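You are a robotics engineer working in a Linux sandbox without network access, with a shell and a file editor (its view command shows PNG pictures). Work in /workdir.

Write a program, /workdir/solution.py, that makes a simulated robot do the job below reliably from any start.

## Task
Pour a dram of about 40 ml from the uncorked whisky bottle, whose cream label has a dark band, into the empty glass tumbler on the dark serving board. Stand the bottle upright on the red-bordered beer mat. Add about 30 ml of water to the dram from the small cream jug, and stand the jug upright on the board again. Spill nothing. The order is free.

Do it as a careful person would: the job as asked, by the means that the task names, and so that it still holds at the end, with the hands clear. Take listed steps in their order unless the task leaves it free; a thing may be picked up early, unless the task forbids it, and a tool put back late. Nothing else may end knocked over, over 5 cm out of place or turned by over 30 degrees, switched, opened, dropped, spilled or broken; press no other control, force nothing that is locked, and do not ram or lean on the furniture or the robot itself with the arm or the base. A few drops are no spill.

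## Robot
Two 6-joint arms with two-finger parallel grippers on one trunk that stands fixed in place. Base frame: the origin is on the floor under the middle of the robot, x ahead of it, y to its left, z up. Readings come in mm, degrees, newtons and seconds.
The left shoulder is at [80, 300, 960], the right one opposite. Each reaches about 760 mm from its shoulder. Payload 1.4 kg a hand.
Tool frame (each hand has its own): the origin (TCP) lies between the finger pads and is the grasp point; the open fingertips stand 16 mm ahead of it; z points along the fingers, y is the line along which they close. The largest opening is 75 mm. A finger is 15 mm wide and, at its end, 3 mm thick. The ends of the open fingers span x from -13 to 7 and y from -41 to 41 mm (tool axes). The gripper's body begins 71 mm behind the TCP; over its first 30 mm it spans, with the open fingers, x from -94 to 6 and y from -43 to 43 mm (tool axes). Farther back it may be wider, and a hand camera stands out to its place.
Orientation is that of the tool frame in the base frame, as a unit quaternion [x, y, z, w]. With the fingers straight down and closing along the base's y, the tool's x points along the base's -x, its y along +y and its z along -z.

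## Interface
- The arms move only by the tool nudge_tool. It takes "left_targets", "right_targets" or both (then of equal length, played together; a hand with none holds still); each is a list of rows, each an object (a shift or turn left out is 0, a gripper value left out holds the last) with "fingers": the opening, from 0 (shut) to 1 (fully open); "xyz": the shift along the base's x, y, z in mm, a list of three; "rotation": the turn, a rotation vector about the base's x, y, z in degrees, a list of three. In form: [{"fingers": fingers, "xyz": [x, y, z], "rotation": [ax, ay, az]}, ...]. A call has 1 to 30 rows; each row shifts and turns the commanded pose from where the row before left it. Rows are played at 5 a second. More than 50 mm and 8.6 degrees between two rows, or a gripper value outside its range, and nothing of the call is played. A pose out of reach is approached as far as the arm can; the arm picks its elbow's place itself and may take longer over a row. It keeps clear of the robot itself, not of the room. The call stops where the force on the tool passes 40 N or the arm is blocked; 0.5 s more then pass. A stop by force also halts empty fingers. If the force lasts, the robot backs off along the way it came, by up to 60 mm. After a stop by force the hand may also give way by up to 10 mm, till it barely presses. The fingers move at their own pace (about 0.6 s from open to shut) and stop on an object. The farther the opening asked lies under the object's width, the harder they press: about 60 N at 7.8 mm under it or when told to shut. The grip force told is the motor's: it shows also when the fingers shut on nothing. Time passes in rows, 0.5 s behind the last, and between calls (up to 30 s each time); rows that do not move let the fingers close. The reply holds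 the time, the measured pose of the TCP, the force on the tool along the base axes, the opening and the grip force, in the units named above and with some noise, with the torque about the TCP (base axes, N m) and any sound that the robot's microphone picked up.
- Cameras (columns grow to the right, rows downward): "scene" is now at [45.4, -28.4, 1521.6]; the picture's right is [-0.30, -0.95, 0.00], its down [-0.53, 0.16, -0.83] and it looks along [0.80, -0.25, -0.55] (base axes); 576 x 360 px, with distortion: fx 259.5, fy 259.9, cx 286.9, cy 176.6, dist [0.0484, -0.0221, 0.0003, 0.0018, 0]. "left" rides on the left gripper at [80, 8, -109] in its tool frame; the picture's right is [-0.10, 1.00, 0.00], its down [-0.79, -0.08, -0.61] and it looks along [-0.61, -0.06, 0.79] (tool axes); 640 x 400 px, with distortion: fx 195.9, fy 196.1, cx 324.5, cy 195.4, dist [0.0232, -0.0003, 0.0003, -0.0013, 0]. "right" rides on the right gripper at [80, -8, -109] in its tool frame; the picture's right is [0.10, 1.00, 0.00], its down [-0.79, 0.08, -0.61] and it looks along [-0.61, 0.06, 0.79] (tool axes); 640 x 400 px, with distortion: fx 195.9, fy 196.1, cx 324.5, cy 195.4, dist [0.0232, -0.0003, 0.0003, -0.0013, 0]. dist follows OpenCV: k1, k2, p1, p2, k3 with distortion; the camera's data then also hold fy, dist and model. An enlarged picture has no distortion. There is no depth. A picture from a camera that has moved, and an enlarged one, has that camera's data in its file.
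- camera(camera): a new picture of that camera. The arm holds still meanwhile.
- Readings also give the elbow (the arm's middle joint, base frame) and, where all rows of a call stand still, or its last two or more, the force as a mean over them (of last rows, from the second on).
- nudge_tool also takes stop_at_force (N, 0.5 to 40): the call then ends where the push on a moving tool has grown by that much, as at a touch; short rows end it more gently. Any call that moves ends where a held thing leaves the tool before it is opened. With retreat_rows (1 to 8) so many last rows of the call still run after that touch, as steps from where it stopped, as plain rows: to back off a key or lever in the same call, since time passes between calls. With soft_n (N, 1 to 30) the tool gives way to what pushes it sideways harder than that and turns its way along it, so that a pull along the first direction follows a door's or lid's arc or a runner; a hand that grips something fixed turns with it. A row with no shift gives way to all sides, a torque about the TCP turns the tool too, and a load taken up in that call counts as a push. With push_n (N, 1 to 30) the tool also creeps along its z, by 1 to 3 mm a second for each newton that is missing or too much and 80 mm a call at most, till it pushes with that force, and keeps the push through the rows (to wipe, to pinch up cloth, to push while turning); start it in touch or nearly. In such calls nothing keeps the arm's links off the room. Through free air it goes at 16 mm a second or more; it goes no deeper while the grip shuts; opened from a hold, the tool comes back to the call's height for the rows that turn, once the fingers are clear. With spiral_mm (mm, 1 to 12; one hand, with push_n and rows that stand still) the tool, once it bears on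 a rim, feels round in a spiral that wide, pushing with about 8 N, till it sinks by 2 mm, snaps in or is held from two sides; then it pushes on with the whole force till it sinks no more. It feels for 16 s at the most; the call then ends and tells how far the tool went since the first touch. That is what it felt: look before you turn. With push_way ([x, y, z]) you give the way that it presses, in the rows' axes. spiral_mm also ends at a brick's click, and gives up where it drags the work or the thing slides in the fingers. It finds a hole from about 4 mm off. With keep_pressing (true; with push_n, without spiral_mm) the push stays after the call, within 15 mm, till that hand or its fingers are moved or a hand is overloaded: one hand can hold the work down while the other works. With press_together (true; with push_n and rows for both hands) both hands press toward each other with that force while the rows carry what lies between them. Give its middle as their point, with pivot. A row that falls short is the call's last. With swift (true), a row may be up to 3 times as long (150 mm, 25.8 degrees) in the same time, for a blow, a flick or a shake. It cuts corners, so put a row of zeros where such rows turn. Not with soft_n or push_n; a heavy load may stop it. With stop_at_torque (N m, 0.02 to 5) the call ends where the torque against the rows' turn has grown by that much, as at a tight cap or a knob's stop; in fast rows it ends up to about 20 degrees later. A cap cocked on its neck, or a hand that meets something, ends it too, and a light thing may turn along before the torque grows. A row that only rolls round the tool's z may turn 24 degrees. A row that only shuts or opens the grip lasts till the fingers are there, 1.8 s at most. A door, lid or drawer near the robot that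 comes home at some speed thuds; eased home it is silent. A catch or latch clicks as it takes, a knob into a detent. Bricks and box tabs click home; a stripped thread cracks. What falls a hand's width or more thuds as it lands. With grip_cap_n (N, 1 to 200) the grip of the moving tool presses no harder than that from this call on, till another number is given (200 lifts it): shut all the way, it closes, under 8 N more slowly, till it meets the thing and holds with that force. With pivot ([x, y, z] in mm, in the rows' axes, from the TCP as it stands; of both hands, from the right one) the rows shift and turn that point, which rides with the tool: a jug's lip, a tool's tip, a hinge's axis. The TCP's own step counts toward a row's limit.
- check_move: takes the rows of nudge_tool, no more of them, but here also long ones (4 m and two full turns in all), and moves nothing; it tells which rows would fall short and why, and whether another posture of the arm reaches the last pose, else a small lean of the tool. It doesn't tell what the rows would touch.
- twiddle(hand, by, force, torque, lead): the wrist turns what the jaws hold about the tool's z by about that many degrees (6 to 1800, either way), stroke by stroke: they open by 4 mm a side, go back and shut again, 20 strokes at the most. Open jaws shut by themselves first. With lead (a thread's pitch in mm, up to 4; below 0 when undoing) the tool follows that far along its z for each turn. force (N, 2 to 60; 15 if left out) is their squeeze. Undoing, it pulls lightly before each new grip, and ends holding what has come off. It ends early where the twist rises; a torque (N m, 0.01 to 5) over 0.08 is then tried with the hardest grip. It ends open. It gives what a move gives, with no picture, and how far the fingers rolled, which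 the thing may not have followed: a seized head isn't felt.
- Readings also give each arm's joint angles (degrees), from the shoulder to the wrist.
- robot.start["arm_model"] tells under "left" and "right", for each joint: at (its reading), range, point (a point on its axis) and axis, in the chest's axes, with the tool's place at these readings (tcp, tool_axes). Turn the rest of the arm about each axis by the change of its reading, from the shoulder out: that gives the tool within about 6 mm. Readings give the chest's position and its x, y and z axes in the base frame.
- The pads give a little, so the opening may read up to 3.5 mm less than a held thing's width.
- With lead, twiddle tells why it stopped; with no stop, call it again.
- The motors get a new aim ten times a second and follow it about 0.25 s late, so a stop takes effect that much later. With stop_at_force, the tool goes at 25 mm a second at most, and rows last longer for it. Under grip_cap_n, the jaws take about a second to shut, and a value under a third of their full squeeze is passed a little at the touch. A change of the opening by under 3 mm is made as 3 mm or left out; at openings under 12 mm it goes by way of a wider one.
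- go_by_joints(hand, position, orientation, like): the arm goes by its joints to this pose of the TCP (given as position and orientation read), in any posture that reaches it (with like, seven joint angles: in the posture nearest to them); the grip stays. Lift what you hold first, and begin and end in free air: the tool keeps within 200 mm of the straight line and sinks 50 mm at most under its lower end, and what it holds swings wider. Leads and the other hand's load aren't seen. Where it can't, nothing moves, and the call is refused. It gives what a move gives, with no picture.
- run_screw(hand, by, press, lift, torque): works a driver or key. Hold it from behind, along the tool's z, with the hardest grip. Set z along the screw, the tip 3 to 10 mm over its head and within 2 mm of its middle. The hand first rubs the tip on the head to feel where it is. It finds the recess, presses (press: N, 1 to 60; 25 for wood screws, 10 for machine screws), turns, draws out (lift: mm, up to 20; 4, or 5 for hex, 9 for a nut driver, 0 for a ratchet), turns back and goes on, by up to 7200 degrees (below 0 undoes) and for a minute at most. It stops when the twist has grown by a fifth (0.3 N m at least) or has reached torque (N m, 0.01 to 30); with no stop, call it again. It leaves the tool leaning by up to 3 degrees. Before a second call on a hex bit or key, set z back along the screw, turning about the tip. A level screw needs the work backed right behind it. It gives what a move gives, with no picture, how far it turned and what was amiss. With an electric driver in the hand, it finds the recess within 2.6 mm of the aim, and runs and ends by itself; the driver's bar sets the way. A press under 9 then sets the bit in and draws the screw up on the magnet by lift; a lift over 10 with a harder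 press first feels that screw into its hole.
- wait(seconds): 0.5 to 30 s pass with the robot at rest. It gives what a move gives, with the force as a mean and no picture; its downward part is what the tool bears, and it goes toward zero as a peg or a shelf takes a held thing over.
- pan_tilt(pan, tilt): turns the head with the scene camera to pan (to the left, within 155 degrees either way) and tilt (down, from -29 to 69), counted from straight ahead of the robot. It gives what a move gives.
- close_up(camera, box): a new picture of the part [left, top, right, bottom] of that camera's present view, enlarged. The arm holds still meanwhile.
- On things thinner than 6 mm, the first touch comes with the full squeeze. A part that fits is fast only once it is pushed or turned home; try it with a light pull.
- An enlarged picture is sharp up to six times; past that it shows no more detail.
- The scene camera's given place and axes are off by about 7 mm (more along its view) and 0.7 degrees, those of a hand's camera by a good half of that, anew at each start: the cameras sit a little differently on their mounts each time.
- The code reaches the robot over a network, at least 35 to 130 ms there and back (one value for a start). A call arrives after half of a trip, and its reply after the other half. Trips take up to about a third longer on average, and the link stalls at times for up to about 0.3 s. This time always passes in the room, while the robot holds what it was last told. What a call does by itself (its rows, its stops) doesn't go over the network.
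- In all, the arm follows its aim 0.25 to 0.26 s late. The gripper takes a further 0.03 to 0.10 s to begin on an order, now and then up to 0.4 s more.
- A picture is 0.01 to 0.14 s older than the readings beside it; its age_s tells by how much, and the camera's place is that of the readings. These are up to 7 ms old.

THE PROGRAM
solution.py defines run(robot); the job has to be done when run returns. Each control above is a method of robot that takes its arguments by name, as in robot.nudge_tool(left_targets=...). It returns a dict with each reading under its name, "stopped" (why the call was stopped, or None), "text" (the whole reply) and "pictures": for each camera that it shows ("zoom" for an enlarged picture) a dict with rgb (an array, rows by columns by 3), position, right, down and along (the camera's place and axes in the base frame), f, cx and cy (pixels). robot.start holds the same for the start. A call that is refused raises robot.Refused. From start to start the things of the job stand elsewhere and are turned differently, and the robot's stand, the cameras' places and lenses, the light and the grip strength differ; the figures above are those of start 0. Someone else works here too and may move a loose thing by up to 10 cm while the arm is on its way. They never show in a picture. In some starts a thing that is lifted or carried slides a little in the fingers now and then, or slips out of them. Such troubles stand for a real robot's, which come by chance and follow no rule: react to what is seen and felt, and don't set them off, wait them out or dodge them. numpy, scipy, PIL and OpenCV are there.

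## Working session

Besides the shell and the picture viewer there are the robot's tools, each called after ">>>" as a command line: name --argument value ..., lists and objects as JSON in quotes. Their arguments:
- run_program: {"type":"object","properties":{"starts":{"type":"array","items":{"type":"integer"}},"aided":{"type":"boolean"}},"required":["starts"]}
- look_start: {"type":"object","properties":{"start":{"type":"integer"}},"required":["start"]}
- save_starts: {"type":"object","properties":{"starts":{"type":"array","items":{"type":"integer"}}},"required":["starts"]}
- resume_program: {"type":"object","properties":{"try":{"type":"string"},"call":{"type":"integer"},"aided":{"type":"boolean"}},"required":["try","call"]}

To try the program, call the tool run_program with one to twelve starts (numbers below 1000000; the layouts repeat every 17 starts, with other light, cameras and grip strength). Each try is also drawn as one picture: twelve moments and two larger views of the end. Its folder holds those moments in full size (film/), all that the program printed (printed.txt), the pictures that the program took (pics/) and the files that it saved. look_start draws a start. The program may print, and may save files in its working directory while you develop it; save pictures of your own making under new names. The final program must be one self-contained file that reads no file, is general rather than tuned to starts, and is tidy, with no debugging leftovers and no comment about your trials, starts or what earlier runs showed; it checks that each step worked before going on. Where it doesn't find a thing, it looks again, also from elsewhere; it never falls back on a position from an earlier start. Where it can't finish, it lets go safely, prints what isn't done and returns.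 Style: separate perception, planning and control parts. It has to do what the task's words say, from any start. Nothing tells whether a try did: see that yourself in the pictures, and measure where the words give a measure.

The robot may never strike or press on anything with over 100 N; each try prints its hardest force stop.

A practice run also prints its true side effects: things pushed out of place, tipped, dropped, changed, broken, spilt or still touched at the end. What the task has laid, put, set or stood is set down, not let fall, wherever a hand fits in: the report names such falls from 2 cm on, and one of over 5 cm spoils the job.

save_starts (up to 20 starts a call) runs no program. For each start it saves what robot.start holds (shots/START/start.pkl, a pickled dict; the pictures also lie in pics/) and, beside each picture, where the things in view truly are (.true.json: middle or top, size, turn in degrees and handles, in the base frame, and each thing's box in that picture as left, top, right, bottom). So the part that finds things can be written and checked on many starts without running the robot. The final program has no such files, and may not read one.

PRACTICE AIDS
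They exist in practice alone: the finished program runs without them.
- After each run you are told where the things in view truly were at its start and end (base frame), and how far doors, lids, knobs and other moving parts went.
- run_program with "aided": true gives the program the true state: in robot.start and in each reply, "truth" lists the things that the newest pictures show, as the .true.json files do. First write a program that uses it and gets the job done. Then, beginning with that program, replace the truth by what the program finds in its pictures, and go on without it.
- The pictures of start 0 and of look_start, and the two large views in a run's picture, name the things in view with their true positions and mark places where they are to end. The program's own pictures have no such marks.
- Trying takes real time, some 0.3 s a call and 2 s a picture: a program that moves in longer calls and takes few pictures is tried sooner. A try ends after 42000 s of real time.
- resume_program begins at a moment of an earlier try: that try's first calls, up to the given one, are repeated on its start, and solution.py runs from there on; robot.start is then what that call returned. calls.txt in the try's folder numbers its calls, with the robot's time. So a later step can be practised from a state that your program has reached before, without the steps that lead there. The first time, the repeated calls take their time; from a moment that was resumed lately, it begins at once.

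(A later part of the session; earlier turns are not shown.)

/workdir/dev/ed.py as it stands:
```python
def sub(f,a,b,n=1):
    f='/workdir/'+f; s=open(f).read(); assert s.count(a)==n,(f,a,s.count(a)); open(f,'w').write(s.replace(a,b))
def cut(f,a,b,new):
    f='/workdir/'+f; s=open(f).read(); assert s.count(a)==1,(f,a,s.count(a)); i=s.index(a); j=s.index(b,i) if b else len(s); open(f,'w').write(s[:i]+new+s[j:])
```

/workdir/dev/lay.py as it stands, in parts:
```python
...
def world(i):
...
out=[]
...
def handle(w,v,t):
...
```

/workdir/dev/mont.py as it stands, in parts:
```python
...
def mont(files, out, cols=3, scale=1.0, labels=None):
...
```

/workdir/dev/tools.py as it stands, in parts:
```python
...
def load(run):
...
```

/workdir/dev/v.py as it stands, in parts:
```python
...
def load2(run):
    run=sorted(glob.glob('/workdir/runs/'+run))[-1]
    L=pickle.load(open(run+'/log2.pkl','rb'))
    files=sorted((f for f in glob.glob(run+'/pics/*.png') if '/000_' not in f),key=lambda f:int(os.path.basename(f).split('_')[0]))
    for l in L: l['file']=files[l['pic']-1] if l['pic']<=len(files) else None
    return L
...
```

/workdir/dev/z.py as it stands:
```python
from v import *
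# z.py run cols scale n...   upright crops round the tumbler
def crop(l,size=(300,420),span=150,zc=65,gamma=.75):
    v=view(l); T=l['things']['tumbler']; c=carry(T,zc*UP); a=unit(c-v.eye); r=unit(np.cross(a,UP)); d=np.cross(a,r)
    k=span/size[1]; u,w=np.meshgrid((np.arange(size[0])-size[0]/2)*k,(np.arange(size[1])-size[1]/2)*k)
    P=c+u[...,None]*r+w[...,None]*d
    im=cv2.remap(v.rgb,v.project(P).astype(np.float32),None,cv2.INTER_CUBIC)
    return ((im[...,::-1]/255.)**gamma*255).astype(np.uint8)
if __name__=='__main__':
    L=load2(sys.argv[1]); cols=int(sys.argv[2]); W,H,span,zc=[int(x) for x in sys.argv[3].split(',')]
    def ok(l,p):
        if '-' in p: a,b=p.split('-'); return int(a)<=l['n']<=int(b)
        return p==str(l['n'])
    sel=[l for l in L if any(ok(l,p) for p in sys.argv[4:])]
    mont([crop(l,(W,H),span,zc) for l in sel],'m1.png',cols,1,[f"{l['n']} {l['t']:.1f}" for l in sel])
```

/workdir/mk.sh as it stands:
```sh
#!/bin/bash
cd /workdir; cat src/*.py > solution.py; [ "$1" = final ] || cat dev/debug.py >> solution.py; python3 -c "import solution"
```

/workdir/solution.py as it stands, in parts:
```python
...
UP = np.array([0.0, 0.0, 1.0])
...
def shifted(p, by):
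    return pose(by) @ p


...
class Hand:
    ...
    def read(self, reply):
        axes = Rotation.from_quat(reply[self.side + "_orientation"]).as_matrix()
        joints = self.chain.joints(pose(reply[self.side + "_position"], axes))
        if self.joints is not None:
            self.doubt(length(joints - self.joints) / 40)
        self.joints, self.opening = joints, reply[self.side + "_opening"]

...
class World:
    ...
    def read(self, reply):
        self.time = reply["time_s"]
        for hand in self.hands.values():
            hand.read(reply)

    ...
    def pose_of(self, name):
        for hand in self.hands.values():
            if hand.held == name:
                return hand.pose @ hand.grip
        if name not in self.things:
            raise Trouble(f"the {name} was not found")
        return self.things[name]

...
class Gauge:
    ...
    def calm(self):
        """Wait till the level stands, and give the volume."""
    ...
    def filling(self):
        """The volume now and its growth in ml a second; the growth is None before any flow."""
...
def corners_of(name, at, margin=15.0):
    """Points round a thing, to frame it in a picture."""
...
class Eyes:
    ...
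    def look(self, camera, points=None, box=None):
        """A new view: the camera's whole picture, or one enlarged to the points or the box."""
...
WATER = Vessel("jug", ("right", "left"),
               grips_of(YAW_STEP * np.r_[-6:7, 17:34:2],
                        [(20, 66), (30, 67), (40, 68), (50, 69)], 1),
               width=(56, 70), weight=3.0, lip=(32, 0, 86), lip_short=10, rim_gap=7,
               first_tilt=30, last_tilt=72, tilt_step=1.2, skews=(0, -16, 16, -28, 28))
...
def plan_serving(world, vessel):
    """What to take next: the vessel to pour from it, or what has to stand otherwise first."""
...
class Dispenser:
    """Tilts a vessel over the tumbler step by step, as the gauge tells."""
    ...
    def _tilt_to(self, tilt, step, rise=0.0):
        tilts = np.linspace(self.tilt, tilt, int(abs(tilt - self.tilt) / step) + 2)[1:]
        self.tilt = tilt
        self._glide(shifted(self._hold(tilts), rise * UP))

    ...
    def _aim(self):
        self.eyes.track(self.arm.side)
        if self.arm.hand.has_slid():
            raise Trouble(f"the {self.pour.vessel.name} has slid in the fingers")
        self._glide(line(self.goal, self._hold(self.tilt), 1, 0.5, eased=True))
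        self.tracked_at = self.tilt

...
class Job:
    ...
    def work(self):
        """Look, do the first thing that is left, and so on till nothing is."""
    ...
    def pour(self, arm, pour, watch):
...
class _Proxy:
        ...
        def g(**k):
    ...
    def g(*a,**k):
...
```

```bash
cd /workdir; cat > dev/mkexp.py <<'E'
import pickle,sys
# start: (skew, step, lip_short, rim_gap)
X={27:(-28,.72,10,7),44:(-28,2.5,10,7),78:(-28,8,10,7),95:(-16,.72,10,7),112:(-16,8,10,7),129:(-28,8,16,7),
   24:(0,.72,10,7),41:(0,2.5,10,7),75:(0,8,10,7),92:(0,8,16,7),109:(0,.72,16,7),126:(16,8,10,7)}
T={round(float(pickle.load(open(f'/workdir/shots/{s}/start.pkl','rb'))['pictures']['scene']['cx']),3):v for s,v in X.items()}
K={}
for s,v in X.items():
    p=pickle.load(open(f'/workdir/shots/{s}/start.pkl','rb'))['pictures']
    K[tuple(round(float(p[c][k]),2) for c in('scene','left') for k in('f','cx','cy'))]=v
assert len(K)==len(X)
open('/workdir/solution.py','a').write(f'\n_EXP={K!r}\n'+open('/workdir/dev/exp.py').read())
E
cat > dev/exp.py <<'E'
class _Done(Exception): pass
def _fill(s,target):
    skew,step,_,_=_ST['exp']; g=s.gauge; w=s.arm.world; T=w.pose_of('tumbler'); R=s.eyes.robot
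    s.pour.heights=np.maximum(s.pour.heights,np.interp(54,s.pour.tilts,s.pour.heights))
    def wide():
        _ST['stack'].append('wide')
        for c in('scene',g.side): s.eyes.look(c,corners_of('tumbler',shifted(T,-20*UP),55))
        _ST['stack'].pop()
    def pics(n):
        for _ in range(n): g.filling()
    s._aim(); s._tilt_to(40,1); s._aim(); g.calm(); wide()
    if step<5:
        while s.tilt<73:
            s._tilt_to(s.tilt+step,step/2.5); pics(3 if step>1 or 52<s.tilt<57 else 1)
    else:
        for t in(50,58,66,74):
            s._tilt_to(t,4); pics(9); s._tilt_to(t-8,4,rise=3); pics(1); w.read(R.wait(seconds=1.5)); pics(1); wide()
    s._tilt_to(s.tilt-7,4,rise=3); s._tilt_to(30,2.5,rise=8); pics(1); wide()
    raise _Done()
Dispenser.fill_to=_fill
def _run(robot):
    p=robot.start['pictures']; k=np.array([p[c][k] for c in('scene','left') for k in('f','cx','cy')])
    e=_ST['exp']=min(_EXP.items(),key=lambda kv:np.abs(kv[0]-k).sum())[1]; print(e)
    for n,v in(('skews',(e[0],)),('lip_short',e[2]),('rim_gap',e[3]),('last_tilt',75)): object.__setattr__(WATER,n,v)
    J=Job(robot); J.water_mark=30; J.MOST_ROUNDS=4; J.left_to_do=lambda:{'w':partial(J.serve,WATER)}
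    try: J.work()
    except _Done: pass
E
./mk.sh && python3 dev/mkexp.py && python3 -c "import solution; print(len(solution._EXP))"; cat dev/lay.py | head -70; cat dev/lay2.sh
```

```text
from tools import *
T="""675,17/563,-149/685,162/562,-262,68/596,-264,-95
584,121/596,-145/709,111/553,-254,-97/615,-278,-97
628,171/543,-18/505,265/567,-167,-97/616,-151,-84
652,-26/646,-162/703,138/532,-298,-136/588,-301,-97
569,83/555,-79/539,203/543,-207,-129/592,-200,-89
702,117/614,-23/563,214/594,-151,-90/659,-167,-90
528,196/692,26/707,222/587,-137,44/643,-122,-86
505,135/572,8/645,279/538,-122,-86/604,-134,-86
578,39/615,-113/761,103/573,-269,-140/627,-266,-96
690,216/595,20/554,282/607,-116,-83/673,-125,-83
532,109/679,-30/641,142/563,-63,-72/610,-177,-86
526,186/573,15/640,211/550,-95,-85/616,-106,-85
648,144/694,-18/715,293/621,-174,-88/686,-161,-85
616,15/556,-112/631,142/544,-253,-98/601,-264,-94
608,134/570,-17/604,261/653,-189,5/629,-154,-87
600,0/585,-150/640,120/540,-278,85/600,-285,-93
600,110/556,-50/626,235/545,-178,129/608,-185,-86"""
IDS=[0,1,2,3,4,5,6,9,10,11,12,13,14,15,16,7,8]
def world(i):
    b,t,m,j,B=[[float(x) for x in p.split(',')] for p in T.split('\n')[IDS.index(i%17)].split('/')]
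    R=np.random.default_rng(i); U=R.uniform
    if i>16: B=[U(585,690),U(-305,-100),U(-97,-83)]
    r={'time_s':0,'chest position':[0,0,960]}
    for s,g in(('left',1),('right',-1)):
        P=hand_pose((300,360*g,1080),-20*g,55); r[s+'_position']=place_of(P); r[s+'_orientation']=Rotation.from_matrix(axes_of(P)).as_quat(); r[s+'_opening']=75
    w=World(r); Bd=standing((*B[:2],903),B[2]+90); w.room_yaw=B[2]+90
    for s,g in(('left',1),('right',-1)): w.hands[s].mount=pose((80,8*g,-109),turn(turn_of(np.array([[-.1*g,1,0],[-.79,-.08*g,-.61],[-.61,-.06*g,.79]]).T)))
    w.things=dict(board=Bd,bottle=standing((*b,903)),tumbler=standing((*t,931)),mat=standing((*m,903)),jug=standing(np.r_[j[:2],931]+16*compass(j[2]+180),j[2]+180),jar=standing(carry(Bd,(-50,-127,28))),dasher=standing(carry(Bd,(50,63,28))))
    while i>16:
        t,j,b,m=[carry(Bd,p) for p in((U(-62,80),U(110,155),28),(U(-70,10),U(-40,35) if U()<.85 else U(35,135),28),(U(-93,58),U(270,336),0),(U(-96,95),U(314,450),0))]
        w.things.update(bottle=standing(b),tumbler=standing(t),mat=standing(m),jug=standing(j,U(40,110) if U()<.6 else U(0,360)))
        if length(b-m)>105 and length(j-place_of(w.things['jar']))>104 and all(w.obstacles('left','right','furniture',n).clearance(moved_balls(w.things[n],vessel_balls(n)))>8 for n in('jug','tumbler')) and t[0]<700 and m[0]<765 and b[0]<705: break
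    return w
def put(h,P): h.joints=h.joints_for(P)
out=[]
def tr(w,h,P):
    try: plan_route(w,h.side,P)
    except Trouble:
        O=w.obstacles(h.side,h.held); L=line(h.pose,P,25,8); print(h.held,place_of(h.pose).round(),h.joints.round(),place_of(P).round(),h.joints_for(P).round(),O.clearance(h.balls(np.array([h.pose,P]))),joint_room(h.joints_for(L)).round(),O.clearance(h.balls(L)).round()); raise
    put(h,P)
def handle(w,v,t):
        if v is GLASS: w.shift=t
        G=t.grip; g=t.at@inverse(G)
        h=w.hands[t.side]; o=w.hands['left' if t.side=='right' else 'right']; home=w.things[v.name]
        out.append(f"{v.name[0]}{t.side[0]} h{bearing(g[:3,2]):.0f} p{-np.degrees(np.arcsin(g[2,2])):.0f} d{wrap(yaw_of(g@G)-bearing(g[:3,2])):.0f} c{hold_costs(w,h,v.name,t.at[None],G[None])[0,0]:.1f}")
        up=LIFT
        tr(w,h,backed_off(g,85)); put(h,shifted(g,up*UP)); del w.things[v.name]; h.held=v.name; h.grip=G; h.opening=65
        if t.move_to is None:
            c,p=best_pour(w,h,v,G,w.things['tumbler']); cw,W=best_watch(w,h.side,p); cheapest([(cw,W)],"watch"); tr(w,o,W)
            tr(w,h,shifted(p.hold(w.things['tumbler'],v.first_tilt),8*UP))
            s=plan_stand(w,h,mat_stands(w) if v is WHISKY else board_stands(w,home),room_for(w,getattr(w,"shift",None)) if v is WATER else None)
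            e=place_of(W@o.mount)-place_of(w.things['tumbler']); out[-1]+=f" pour{p.heading:.0f}/{p.skew}+{p.raised} c{c:.2f} w{bearing(e):.0f},{length(e):.0f}"
            if v is WHISKY: out[-1]=f"b{c:.1f}"
            out[-1]+=f" W{cw:.1f}"
        else: s=t.move_to; out[-1]+=f" MOVE {gap(t.at,s)[[0,1,5]].round().astype(int)}"
        tr(w,h,shifted(s,up*UP)@inverse(G)); h.held=None; h.opening=75; w.things[v.name]=s; put(h,backed_off(s@inverse(G),85)); tr(w,h,park_pose(h)); tr(w,o,park_pose(o))
def sim(w,verb=True):
    out.clear(); home=place_of(w.things['tumbler'])
    for v in(WHISKY,WATER):
      for k in range(6):
        t=(v is WHISKY and plan_view(w)) or plan_serving(w,v); handle(w,t.vessel,t)
        if t.move_to is None: break
    if length(home-place_of(w.things['tumbler']))>LEEWAY: handle(w,GLASS,cheapest([best_shift(w,pose(home))],'back'))
    return out
if __name__=='__main__':
    import traceback
    for i in [int(a) for a in sys.argv[1:]] or IDS:
        t0=time.time()
        try: print(i,*sim(world(i)),'%.0fs'%(time.time()-t0),sep=' | ',flush=True)
export OMP_NUM_THREADS=1; cd /workdir/dev; python3 -c "import tools"; printf "%s\n" "$@" | xargs -P2 -n3 python3 lay.py 2>&1Traceback (most recent call last):
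  File "/workdir/dev/mkexp.py", line 10, in <module>
    assert len(K)==len(X)
           ^^^^^^^^^^^^^^
AssertionError
```

```bash
cd /workdir; python3 - <<'E'
import pickle,numpy as np
for s in (24,41,75,92,109,126,27,44,78,95,112,129):
    r=pickle.load(open(f'shots/{s}/start.pkl','rb')); p=r['pictures']
    print(s,[round(float(p[c][k]),2) for c in('scene','left') for k in('f','cx','cy')],np.round(p['scene']['position'],1),np.round(p['scene']['along'],3),p['scene']['rgb'].mean((0,1)).round(1))
E
mv solution.py /tmp/s.py; ./mk.sh; cd dev; python3 - <<'E'
from lay import *
for i,sk,ls in((10,-28,10),(10,-28,16),(10,-16,10),(7,0,10),(7,0,16),(7,16,10)):
    for n,v in(('skews',(sk,)),('lip_short',ls),('last_tilt',75)): object.__setattr__(WATER,n,v)
    w=world(i); out.clear(); t=plan_serving(w,WATER); handle(w,t.vessel,t); print(i,sk,ls,out)
E
```

```text
24 [266.6, 286.9, 176.6, 195.9, 324.5, 195.4] [  40.2   -4.8 1501.9] [ 0.695 -0.039 -0.718] [73.1 56.6 33.9]
41 [232.5, 286.9, 176.6, 195.9, 324.5, 195.4] [  37.   -30.5 1505.7] [ 0.682 -0.25  -0.687] [76.8 55.2 30.8]
75 [230.5, 286.9, 176.6, 195.9, 324.5, 195.4] [  47.5  -16.1 1519.5] [ 0.809 -0.139 -0.571] [87.2 67.  36.6]
92 [290.4, 286.9, 176.6, 195.9, 324.5, 195.4] [  31.9  -30.4 1497.9] [ 0.616 -0.24  -0.751] [80.3 57.4 32.8]
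109 [295.2, 286.9, 176.6, 195.9, 324.5, 195.4] [  37.5  -26.3 1504. ] [ 0.68  -0.215 -0.701] [79.2 55.9 29.9]
126 [288.8, 286.9, 176.6, 195.9, 324.5, 195.4] [  36.3  -29.9 1504. ] [ 0.67  -0.244 -0.702] [101.   73.1  40.9]
27 [286.9, 286.9, 176.6, 195.9, 324.5, 195.4] [  41.1  -34.6 1516.5] [ 0.746 -0.296 -0.597] [80.1 56.3 30.9]
44 [286.9, 286.9, 176.6, 195.9, 324.5, 195.4] [  38.8  -36.6 1513.3] [ 0.718 -0.309 -0.624] [74.7 54.1 31.3]
78 [248.5, 286.9, 176.6, 195.9, 324.5, 195.4] [  36.1  -16.7 1498.1] [ 0.65  -0.132 -0.748] [72.6 53.8 32. ]
95 [228.5, 286.9, 176.6, 195.9, 324.5, 195.4] [3.5400e+01 4.0000e-01 1.4947e+03] [ 0.632  0.003 -0.775] [74.6 55.3 33.3]
112 [231.5, 286.9, 176.6, 195.9, 324.5, 195.4] [  42.7  -28.9 1515.5] [ 0.757 -0.247 -0.605] [81.5 58.1 32.3]
129 [237.7, 286.9, 176.6, 195.9, 324.5, 195.4] [  40.8  -22.9 1508. ] [ 0.719 -0.19  -0.668] [83.3 61.6 36.2]
10 -28 10 ['jr h11 p20 d29 c0.0 pour84/-28+0 c0.87 w144,378 W0.1']
10 -28 16 ['jr h11 p20 d29 c0.0 pour84/-28+0 c0.81 w144,326 W0.1']
10 -16 10 ['tr h20 p28 d0 c0.0 MOVE [-29 -17   0]']
7 0 10 ['tl h-44 p20 d0 c0.0 MOVE [-29 -16   0]']
7 0 16 ['tl h-44 p20 d0 c0.0 MOVE [-29 -16   0]']
7 16 10 ['jr h-52 p40 d-43 c0.1 pour300/16+0 c0.61 w168,378 W0.3']
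```

```bash
cd /workdir; python3 - <<'E'
import sys; sys.path.insert(0,'dev')
from ed import *
sub('dev/mkexp.py',"tuple(round(float(p[c][k]),2) for c in('scene','left') for k in('f','cx','cy'))","tuple(round(float(x),2) for x in (*p['scene']['position'],p['scene']['f']))")
sub('dev/exp.py',"k=np.array([p[c][k] for c in('scene','left') for k in('f','cx','cy')])","k=np.array([*p['scene']['position'],p['scene']['f']])")
sub('dev/exp.py',",('last_tilt',75)","")
sub('dev/exp.py',"s.tilt<73","s.tilt<71.5")
sub('dev/exp.py',"(50,58,66,74)","(48,56,64,72)")
E
./mk.sh && python3 dev/mkexp.py && python3 -c "import solution; print(len(solution._EXP))"
```

```text
12
```

>>> run_program --starts '[24,41,75,92,109,126,27,44,78,95,112,129]'

```text
start 24: the program ran to its end; ended at 147 s after 177 calls; force stops 0; side effects: jug is still touched; picture: runs/022_start24/film.png
truly, at the start (base frame, mm): 
truly, at the end (base frame, mm): whisky bottle middle [571.0, 31.0, 1040.0], turned 26.0 degrees; medium tumbler middle [521.0, -115.0, 975.0], turned 22.0 degrees; beer mat middle [632.0, 143.0, 904.0], turned 10.0 degrees; water jug middle [487.0, -53.0, 1074.0], turned 120.0 degrees; serving board top [557.0, -255.0, 931.0], turned -97.0 degrees; dasher top middle [614.0, -198.0, 1034.0], turned -97.0 degrees; dasher bottle middle [614.0, -198.0, 978.0], turned -97.0 degrees; serving board middle [557.0, -255.0, 917.0], turned -97.0 degrees; glass jar middle [493.0, -375.0, 1006.0], turned -97.0 degrees; whisky bottle middle [752.0, -263.0, 1188.0], turned -97.0 degrees; whisky bottle middle [811.0, 112.0, 1175.0], turned -102.0 degrees; cork stopper middle [567.0, 263.0, 919.0], turned -97.0 degrees; cork stopper middle [752.0, -263.0, 1334.0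], turned -97.0 degrees; whisky bottle middle [733.0, -432.0, 1166.0], turned -87.0 degrees; cork stopper middle [811.0, 112.0, 1308.0], turned -102.0 degrees
(0, 0.72, 10, 7)

start 41: the program ran to its end; ended at 158 s after 153 calls; force stops 0; side effects: jug is still touched; picture: runs/022_start41/film.png
truly, at the start (base frame, mm): 
truly, at the end (base frame, mm): whisky bottle middle [571.0, 31.0, 1040.0], turned 26.0 degrees; medium tumbler middle [521.0, -115.0, 975.0], turned 22.0 degrees; beer mat middle [632.0, 143.0, 904.0], turned 10.0 degrees; water jug middle [485.0, -53.0, 1069.0], turned 118.0 degrees; serving board top [557.0, -255.0, 931.0], turned -97.0 degrees; dasher top middle [614.0, -198.0, 1034.0], turned -97.0 degrees; dasher bottle middle [614.0, -198.0, 978.0], turned -97.0 degrees; serving board middle [557.0, -255.0, 917.0], turned -97.0 degrees; glass jar middle [493.0, -375.0, 1006.0], turned -97.0 degrees; whisky bottle middle [752.0, -263.0, 1188.0], turned -97.0 degrees; whisky bottle middle [811.0, 112.0, 1175.0], turned -102.0 degrees; cork stopper middle [567.0, 263.0, 919.0], turned -97.0 degrees; cork stopper middle [752.0, -263.0, 1334.0], turned -97.0 degrees; whisky bottle middle [733.0, -432.0, 1166.0], turned -87.0 degrees; cork stopper middle [811.0, 112.0, 1308.0], turned -102.0 degrees
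(0, 2.5, 10, 7)
 27   46.8 STOPPED stopped in row 6 (right hand): the held thing left the tool; the commanded pose is now the measured one
27 Looking again, as the jug slipped out of the fingers.

start 75: the program ran to its end; ended at 129 s after 138 calls; force stops 0; side effects: jug is still touched; picture: runs/022_start75/film.png
truly, at the start (base frame, mm): 
truly, at the end (base frame, mm): whisky bottle middle [571.0, 31.0, 1040.0], turned 26.0 degrees; medium tumbler middle [521.0, -115.0, 975.0], turned 22.0 degrees; beer mat middle [632.0, 143.0, 904.0], turned 10.0 degrees; water jug middle [487.0, -55.0, 1072.0], turned 119.0 degrees; serving board top [557.0, -255.0, 931.0], turned -97.0 degrees; dasher top middle [614.0, -198.0, 1034.0], turned -97.0 degrees; dasher bottle middle [614.0, -198.0, 978.0], turned -97.0 degrees; serving board middle [557.0, -255.0, 917.0], turned -97.0 degrees; glass jar middle [493.0, -375.0, 1006.0], turned -97.0 degrees; whisky bottle middle [752.0, -263.0, 1188.0], turned -97.0 degrees; whisky bottle middle [811.0, 112.0, 1175.0], turned -102.0 degrees; cork stopper middle [567.0, 263.0, 919.0], turned -97.0 degrees; cork stopper middle [752.0, -263.0, 1334.0], turned -97.0 degrees; whisky bottle middle [733.0, -432.0, 1166.0], turned -87.0 degrees; cork stopper middle [811.0, 112.0, 1308.0], turned -102.0 degrees
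(0, 8, 10, 7)

start 92: the program ran to its end; ended at 169 s after 102 calls; force stops 0; side effects: none; picture: runs/022_start92/film.png
truly, at the start (base frame, mm): 
truly, at the end (base frame, mm): 
(0, 8, 16, 7)
46 Looking again, as there is no free way to move the right hand.
62 Looking again, as there is no free way to move the right hand.
77 Looking again, as there is no free way to move the right hand.
92 Looking again, as there is no free way to move the right hand.
Not done: w.

start 109: the program ran to its end; ended at 164 s after 103 calls; force stops 0; side effects: none; picture: runs/022_start109/film.png
truly, at the start (base frame, mm): 
truly, at the end (base frame, mm): 
(0, 0.72, 16, 7)
43 Looking again, as there is no free way to move the right hand.
59 Looking again, as there is no free way to move the right hand.
74 Looking again, as there is no free way to move the right hand.
89 Looking again, as there is no free way to move the right hand.
Not done: w.

start 126: the program ran to its end; ended at 115 s after 137 calls; force stops 0; side effects: jug is still touched; picture: runs/022_start126/film.png
truly, at the start (base frame, mm): 
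truly, at the end (base frame, mm): whisky bottle middle [571.0, 31.0, 1040.0], turned 26.0 degrees; medium tumbler middle [521.0, -115.0, 975.0], turned 22.0 degrees; beer mat middle [632.0, 143.0, 904.0], turned 10.0 degrees; water jug middle [499.0, -49.0, 1075.0], turned 129.0 degrees; serving board top [557.0, -255.0, 931.0], turned -97.0 degrees; dasher top middle [614.0, -198.0, 1034.0], turned -97.0 degrees; dasher bottle middle [614.0, -198.0, 978.0], turned -97.0 degrees; serving board middle [557.0, -255.0, 917.0], turned -97.0 degrees; whisky bottle middle [752.0, -263.0, 1188.0], turned -97.0 degrees; glass jar middle [493.0, -375.0, 1006.0], turned -97.0 degrees; whisky bottle middle [811.0, 112.0, 1175.0], turned -102.0 degrees; cork stopper middle [567.0, 263.0, 919.0], turned -97.0 degrees; cork stopper middle [752.0, -263.0, 1334.0], turned -97.0 degrees; cork stopper middle [811.0, 112.0, 1308.0], turned -102.0 degrees; whisky bottle middle [733.0, -432.0, 1166.0], turned -87.0 degrees
(16, 8, 10, 7)

start 27: the program ran to its end; ended at 131 s after 171 calls; force stops 0; side effects: spilled 6 ml or g; jug is still touched; something was spilt; picture: runs/022_start27/film.png
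truly, at the start (base frame, mm): 
truly, at the end (base frame, mm): whisky bottle middle [578.0, 39.0, 1040.0], turned 105.0 degrees; medium tumbler middle [615.0, -113.0, 975.0], turned -30.0 degrees; beer mat middle [761.0, 103.0, 904.0], turned 14.0 degrees; water jug middle [603.0, -183.0, 1066.0], turned -130.0 degrees; serving board top [627.0, -266.0, 931.0], turned -96.0 degrees; dasher top middle [684.0, -209.0, 1034.0], turned -96.0 degrees; dasher bottle middle [684.0, -209.0, 978.0], turned -96.0 degrees; serving board middle [627.0, -266.0, 917.0], turned -96.0 degrees; whisky bottle middle [822.0, -274.0, 1188.0], turned -96.0 degrees; glass jar middle [563.0, -386.0, 1006.0], turned -96.0 degrees; whisky bottle middle [803.0, -442.0, 1166.0], turned -86.0 degrees; cork stopper middle [822.0, -274.0, 1334.0], turned -96.0 degrees; whisky bottle middle [880.0, 102.0, 1175.0], turned -101.0 degrees; cork stopper middle [803.0, -442.0, 1290.0], turned -86.0 degrees; cork stopper middle [880.0, 102.0, 1308.0], turned -101.0 degrees
(-28, 0.72, 10, 7)

start 44: the program ran to its end; ended at 95 s after 121 calls; force stops 0; side effects: jug is still touched; picture: runs/022_start44/film.png
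truly, at the start (base frame, mm): 
truly, at the end (base frame, mm): whisky bottle middle [578.0, 39.0, 1040.0], turned 105.0 degrees; medium tumbler middle [615.0, -113.0, 975.0], turned -30.0 degrees; beer mat middle [761.0, 103.0, 904.0], turned 14.0 degrees; water jug middle [602.0, -184.0, 1069.0], turned -130.0 degrees; serving board top [627.0, -266.0, 931.0], turned -96.0 degrees; dasher top middle [684.0, -209.0, 1034.0], turned -96.0 degrees; dasher bottle middle [684.0, -209.0, 978.0], turned -96.0 degrees; serving board middle [627.0, -266.0, 917.0], turned -96.0 degrees; whisky bottle middle [822.0, -274.0, 1188.0], turned -96.0 degrees; glass jar middle [563.0, -386.0, 1006.0], turned -96.0 degrees; whisky bottle middle [803.0, -442.0, 1166.0], turned -86.0 degrees; cork stopper middle [822.0, -274.0, 1334.0], turned -96.0 degrees; cork stopper middle [635.0, 252.0, 919.0], turned -96.0 degrees; whisky bottle middle [880.0, 102.0, 1175.0], turned -101.0 degrees; cork stopper middle [803.0, -442.0, 1290.0], turned -86.0 degrees; cork stopper middle [880.0, 102.0, 1308.0], turned -101.0 degrees
(-28, 2.5, 10, 7)

start 78: the program ran to its end; ended at 99 s after 134 calls; force stops 0; side effects: jug is still touched; picture: runs/022_start78/film.png
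truly, at the start (base frame, mm): 
truly, at the end (base frame, mm): whisky bottle middle [578.0, 39.0, 1040.0], turned 105.0 degrees; medium tumbler middle [615.0, -113.0, 975.0], turned -30.0 degrees; beer mat middle [761.0, 103.0, 904.0], turned 14.0 degrees; water jug middle [600.0, -181.0, 1071.0], turned -127.0 degrees; serving board top [627.0, -266.0, 931.0], turned -96.0 degrees; dasher top middle [684.0, -209.0, 1034.0], turned -96.0 degrees; dasher bottle middle [684.0, -209.0, 978.0], turned -96.0 degrees; serving board middle [627.0, -266.0, 917.0], turned -96.0 degrees; whisky bottle middle [822.0, -274.0, 1188.0], turned -96.0 degrees; glass jar middle [563.0, -386.0, 1006.0], turned -96.0 degrees; whisky bottle middle [803.0, -442.0, 1166.0], turned -86.0 degrees; cork stopper middle [822.0, -274.0, 1334.0], turned -96.0 degrees; whisky bottle middle [880.0, 102.0, 1175.0], turned -101.0 degrees; cork stopper middle [803.0, -442.0, 1290.0], turned -86.0 degrees; cork stopper middle [880.0, 102.0, 1308.0], turned -101.0 degrees; whiskey flask middle [820.0, -249.0, 1499.0], turned -93.0 degrees
(-28, 8, 10, 7)

start 95: the program ran to its end; ended at 199 s after 218 calls; force stops 0; side effects: jug is still touched; picture: runs/022_start95/film.png
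truly, at the start (base frame, mm): 
truly, at the end (base frame, mm): whisky bottle middle [578.0, 39.0, 1040.0], turned 105.0 degrees; medium tumbler middle [583.0, -118.0, 975.0], turned -28.0 degrees; beer mat middle [761.0, 103.0, 904.0], turned 14.0 degrees; water jug middle [596.0, -190.0, 1077.0], turned -94.0 degrees; serving board top [627.0, -266.0, 931.0], turned -96.0 degrees; dasher top middle [684.0, -209.0, 1034.0], turned -96.0 degrees; dasher bottle middle [684.0, -209.0, 978.0], turned -96.0 degrees; serving board middle [627.0, -266.0, 917.0], turned -96.0 degrees; glass jar middle [563.0, -386.0, 1006.0], turned -96.0 degrees; whisky bottle middle [822.0, -274.0, 1188.0], turned -96.0 degrees; cork stopper middle [635.0, 252.0, 919.0], turned -96.0 degrees; whisky bottle middle [803.0, -442.0, 1166.0], turned -86.0 degrees; cork stopper middle [822.0, -274.0, 1334.0], turned -96.0 degrees; whisky bottle middle [880.0, 102.0, 1175.0], turned -101.0 degrees; cork stopper middle [803.0, -442.0, 1290.0], turned -86.0 degrees; whiskey flask middle [820.0, -249.0, 1499.0], turned -93.0 degrees
truly, parts that move: top bar drawer slides from 0 (shut) to 415 (open) mm: 0 at the start, 0 to 0 on the way, 0 at the end
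(-16, 0.72, 10, 7)

start 112: the program ran to its end; ended at 140 s after 168 calls; force stops 0; side effects: jug is still touched; picture: runs/022_start112/film.png
truly, at the start (base frame, mm): 
truly, at the end (base frame, mm): whisky bottle middle [578.0, 39.0, 1040.0], turned 105.0 degrees; medium tumbler middle [586.0, -121.0, 975.0], turned -24.0 degrees; beer mat middle [761.0, 103.0, 904.0], turned 14.0 degrees; water jug middle [598.0, -190.0, 1073.0], turned -94.0 degrees; serving board top [627.0, -266.0, 931.0], turned -96.0 degrees; dasher top middle [684.0, -209.0, 1034.0], turned -96.0 degrees; dasher bottle middle [684.0, -209.0, 978.0], turned -96.0 degrees; serving board middle [627.0, -266.0, 917.0], turned -96.0 degrees; glass jar middle [563.0, -386.0, 1006.0], turned -96.0 degrees; whisky bottle middle [822.0, -274.0, 1188.0], turned -96.0 degrees; whisky bottle middle [803.0, -442.0, 1166.0], turned -86.0 degrees; cork stopper middle [822.0, -274.0, 1334.0], turned -96.0 degrees; cork stopper middle [635.0, 252.0, 919.0], turned -96.0 degrees; whisky bottle middle [880.0, 102.0, 1175.0], turned -101.0 degrees; cork stopper middle [803.0, -442.0, 1290.0], turned -86.0 degrees; cork stopper middle [880.0, 102.0, 1308.0], turned -101.0 degrees
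truly, parts that move: top bar drawer slides from 0 (shut) to 415 (open) mm: 0 at the start, 0 to 0 on the way, 0 at the end
(-16, 8, 10, 7)
 32   44.8 STOPPED stopped in row 7 (right hand): the held thing left the tool; the commanded pose is now the measured one
32 Looking again, as the tumbler slipped out of the fingers.

start 129: the program ran to its end; ended at 160 s after 174 calls; force stops 0; side effects: jug is still touched; picture: runs/022_start129/film.png
truly, at the start (base frame, mm): 
truly, at the end (base frame, mm): whisky bottle middle [578.0, 39.0, 1040.0], turned 105.0 degrees; medium tumbler middle [615.0, -113.0, 975.0], turned -30.0 degrees; beer mat middle [761.0, 103.0, 904.0], turned 14.0 degrees; water jug middle [593.0, -188.0, 1065.0], turned -133.0 degrees; serving board top [627.0, -266.0, 931.0], turned -96.0 degrees; dasher top middle [684.0, -209.0, 1034.0], turned -96.0 degrees; dasher bottle middle [684.0, -209.0, 978.0], turned -96.0 degrees; serving board middle [627.0, -266.0, 917.0], turned -96.0 degrees; glass jar middle [563.0, -386.0, 1006.0], turned -96.0 degrees; whisky bottle middle [822.0, -274.0, 1188.0], turned -96.0 degrees; whisky bottle middle [803.0, -442.0, 1166.0], turned -86.0 degrees; cork stopper middle [635.0, 252.0, 919.0], turned -96.0 degrees; cork stopper middle [822.0, -274.0, 1334.0], turned -96.0 degrees; whisky bottle middle [880.0, 102.0, 1175.0], turned -101.0 degrees; cork stopper middle [803.0, -442.0, 1290.0], turned -86.0 degrees; cork stopper middle [880.0, 102.0, 1308.0], turned -101.0 degrees
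(-28, 8, 16, 7)
 37   49.3 STOPPED stopped in row 5 (right hand): the held thing left the tool; the commanded pose is now the measured one
37 Looking again, as the jug slipped out of the fingers.
```

```bash
cd /workdir/dev; cat > ex.py <<'E'
from z import *
ims=[];labs=[]
for s,t in ((24,'0 slow'),(41,'0 mid'),(75,'0 pulse'),(126,'16 pulse'),(95,'-16 slow'),(112,'-16 pulse'),(27,'-28 slow'),(44,'-28 mid'),(78,'-28 pulse'),(129,'-28 pulse 16')):
    L=[l for l in load2(f'022_start{s}') if l['tag'].endswith('wide') and l['cam']!='scene']
    ims.append(crop(L[-1],(390,330),170,35,.6)); labs.append(f'{s} {t}')
mont(ims,'m1.png',5,1,labs)
E
python3 ex.py; for s in 41 44 75 78 112 126 129; do echo; echo == $s; grep -E " (tilt|fill) " ../runs/022_start$s/trace.txt | awk '{ if ($3=="tilt") printf "\n%s %s T%s/%s ", $1,$2,$4,$6; else printf "%.0f ", $5 }' | grep -E "/[0-9.]+ [0-9]"; done
```

```text
== 41
113 140.0 T52.50/52.23 0 0 0 
117 141.6 T55.00/54.94 0 29 0 
121 143.1 T57.50/57.62 7 8 0 
125 144.9 T60.00/60.04 33 22 34 
129 146.5 T62.50/62.62 35 33 39 
133 148.1 T65.00/65.06 44 44 47 
137 149.6 T67.50/67.69 63 65 50 
141 151.2 T70.00/69.95 63 65 67 
145 152.8 T72.50/72.61 75 70 76 
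150 157.8 T30/30.09 73 

== 44
97 83.0 T62.50/62.36 0 23 0 
101 84.5 T65.00/64.81 0 0 0 
105 86.1 T67.50/67.37 0 0 74 
109 87.6 T70.00/69.83 0 0 12 
113 89.5 T72.50/72.67 29 37 32 
118 94.4 T30/30.48 30 

== 75
86 103.1 T56/55.87 0 20 25 0 7 18 26 0 14 
96 106.1 T48/48.10 12 12 
102 110.7 T64/64.14 23 31 32 38 36 38 42 42 40 
112 113.7 T56/56.58 43 43 
118 118.2 T72/72.39 58 59 65 67 72 69 70 71 71 
128 121.2 T64/64.68 78 73 
135 127.9 T30/29.94 73 

== 78
66 69.8 T48/47.46 0 
82 76.5 T56/55.75 0 0 9 22 90 9 7 7 0 
92 78.9 T48/48.20 0 7 
98 83.2 T64/63.72 19 28 78 21 32 38 94 0 78 
108 85.6 T56/56.28 38 38 
114 90.0 T72/71.77 55 57 60 62 64 68 69 67 69 
124 92.5 T64/64.56 71 68 
131 98.9 T30/30.01 68 

== 112
116 119.3 T56/55.91 0 0 16 16 0 0 0 16 0 
126 121.2 T48/48.10 0 0 
132 125.2 T64/63.56 21 52 30 0 26 24 21 29 26 
142 127.2 T56/56.26 32 30 
148 131.3 T72/71.62 45 47 45 54 52 52 53 53 57 
158 133.3 T64/64.36 62 57 
165 139.4 T30/29.86 57 

== 126
69 86.2 T48/48.12 0 
85 92.9 T56/55.89 12 13 13 16 16 21 16 24 23 
95 95.1 T48/48.31 24 25 
101 99.2 T64/63.94 35 40 47 44 50 51 57 53 57 
111 101.6 T56/56.70 56 56 
117 105.7 T72/71.92 73 78 80 81 81 83 84 84 87 
127 108.0 T64/64.38 90 87 
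134 114.2 T30/30.32 87 

== 129
106 127.8 T48/47.55 0 
122 135.0 T56/55.91 0 0 0 0 12 0 12 12 25 
132 138.1 T48/48.70 0 23 
138 142.6 T64/63.69 15 18 22 23 23 0 23 26 23 
148 145.4 T56/56.31 28 27 
154 150.0 T72/71.40 45 57 53 49 55 53 55 56 56 
164 152.8 T64/64.25 59 56 
171 159.5 T30/30.14 56 
```

View /workdir/dev/m1.png

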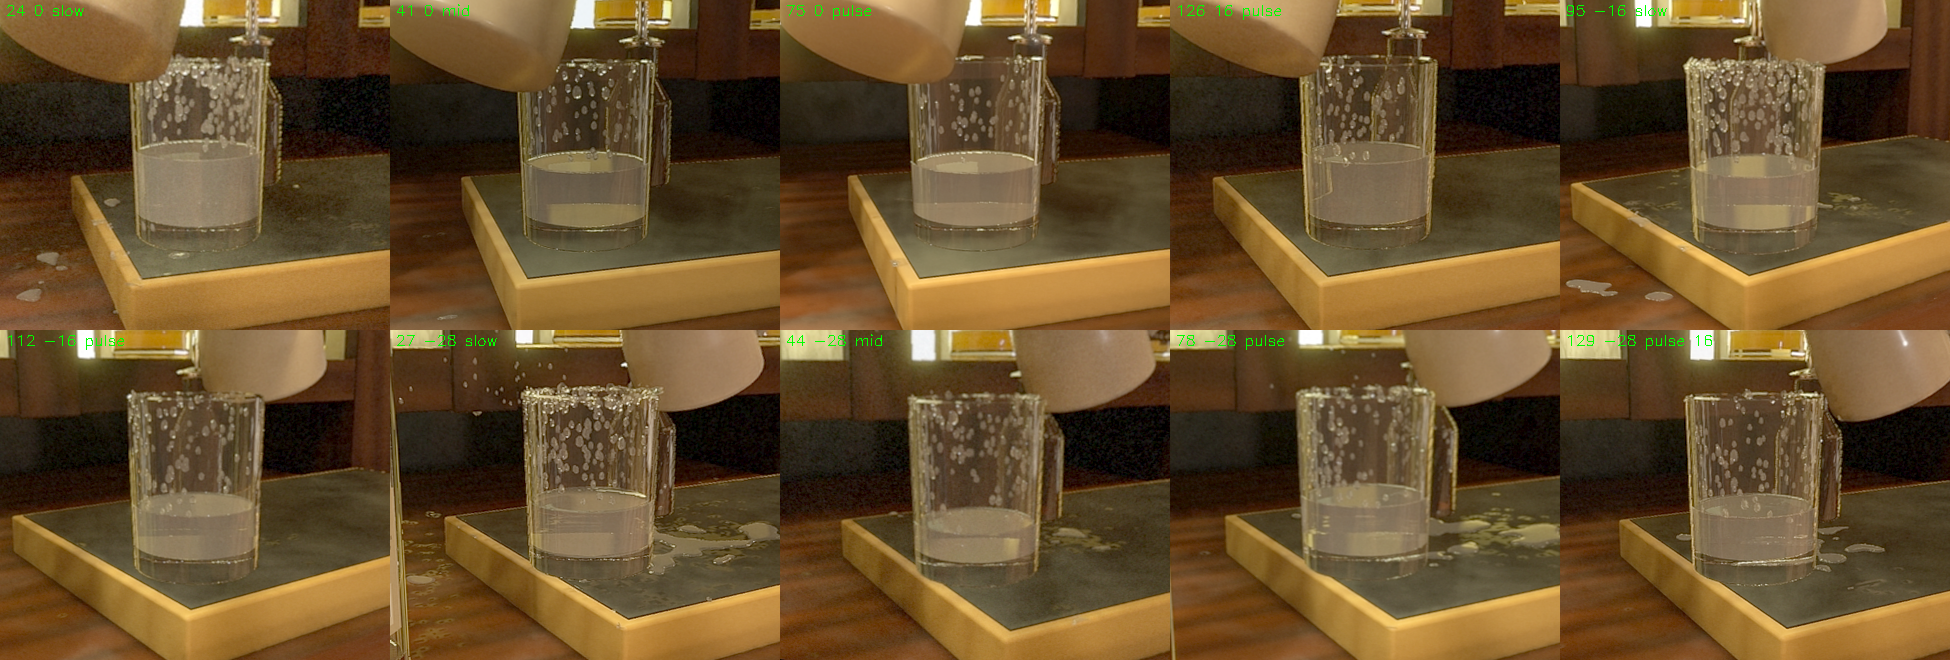

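```bash
cd /workdir/dev; cat > ex2.py <<'E'
from z import *
ims=[];labs=[]
for s,ns in ((75,(87,103,104,106,108,111,119)),(126,(86,87,90,102,104,108,118)),(112,(117,133,134,136,138,141,149)),(78,(83,99,100,102,104,107,115)),(129,(123,139,140,142,144,147,155))):
    for l in load2(f'022_start{s}'):
        if l['n'] in ns: ims.append(crop(l,(270,290),130,72,.65)); labs.append(f"{s} {l['n']}")
mont(ims,'m1.png',7,1,labs)
E
python3 ex2.py
```

```text
(no output)
```

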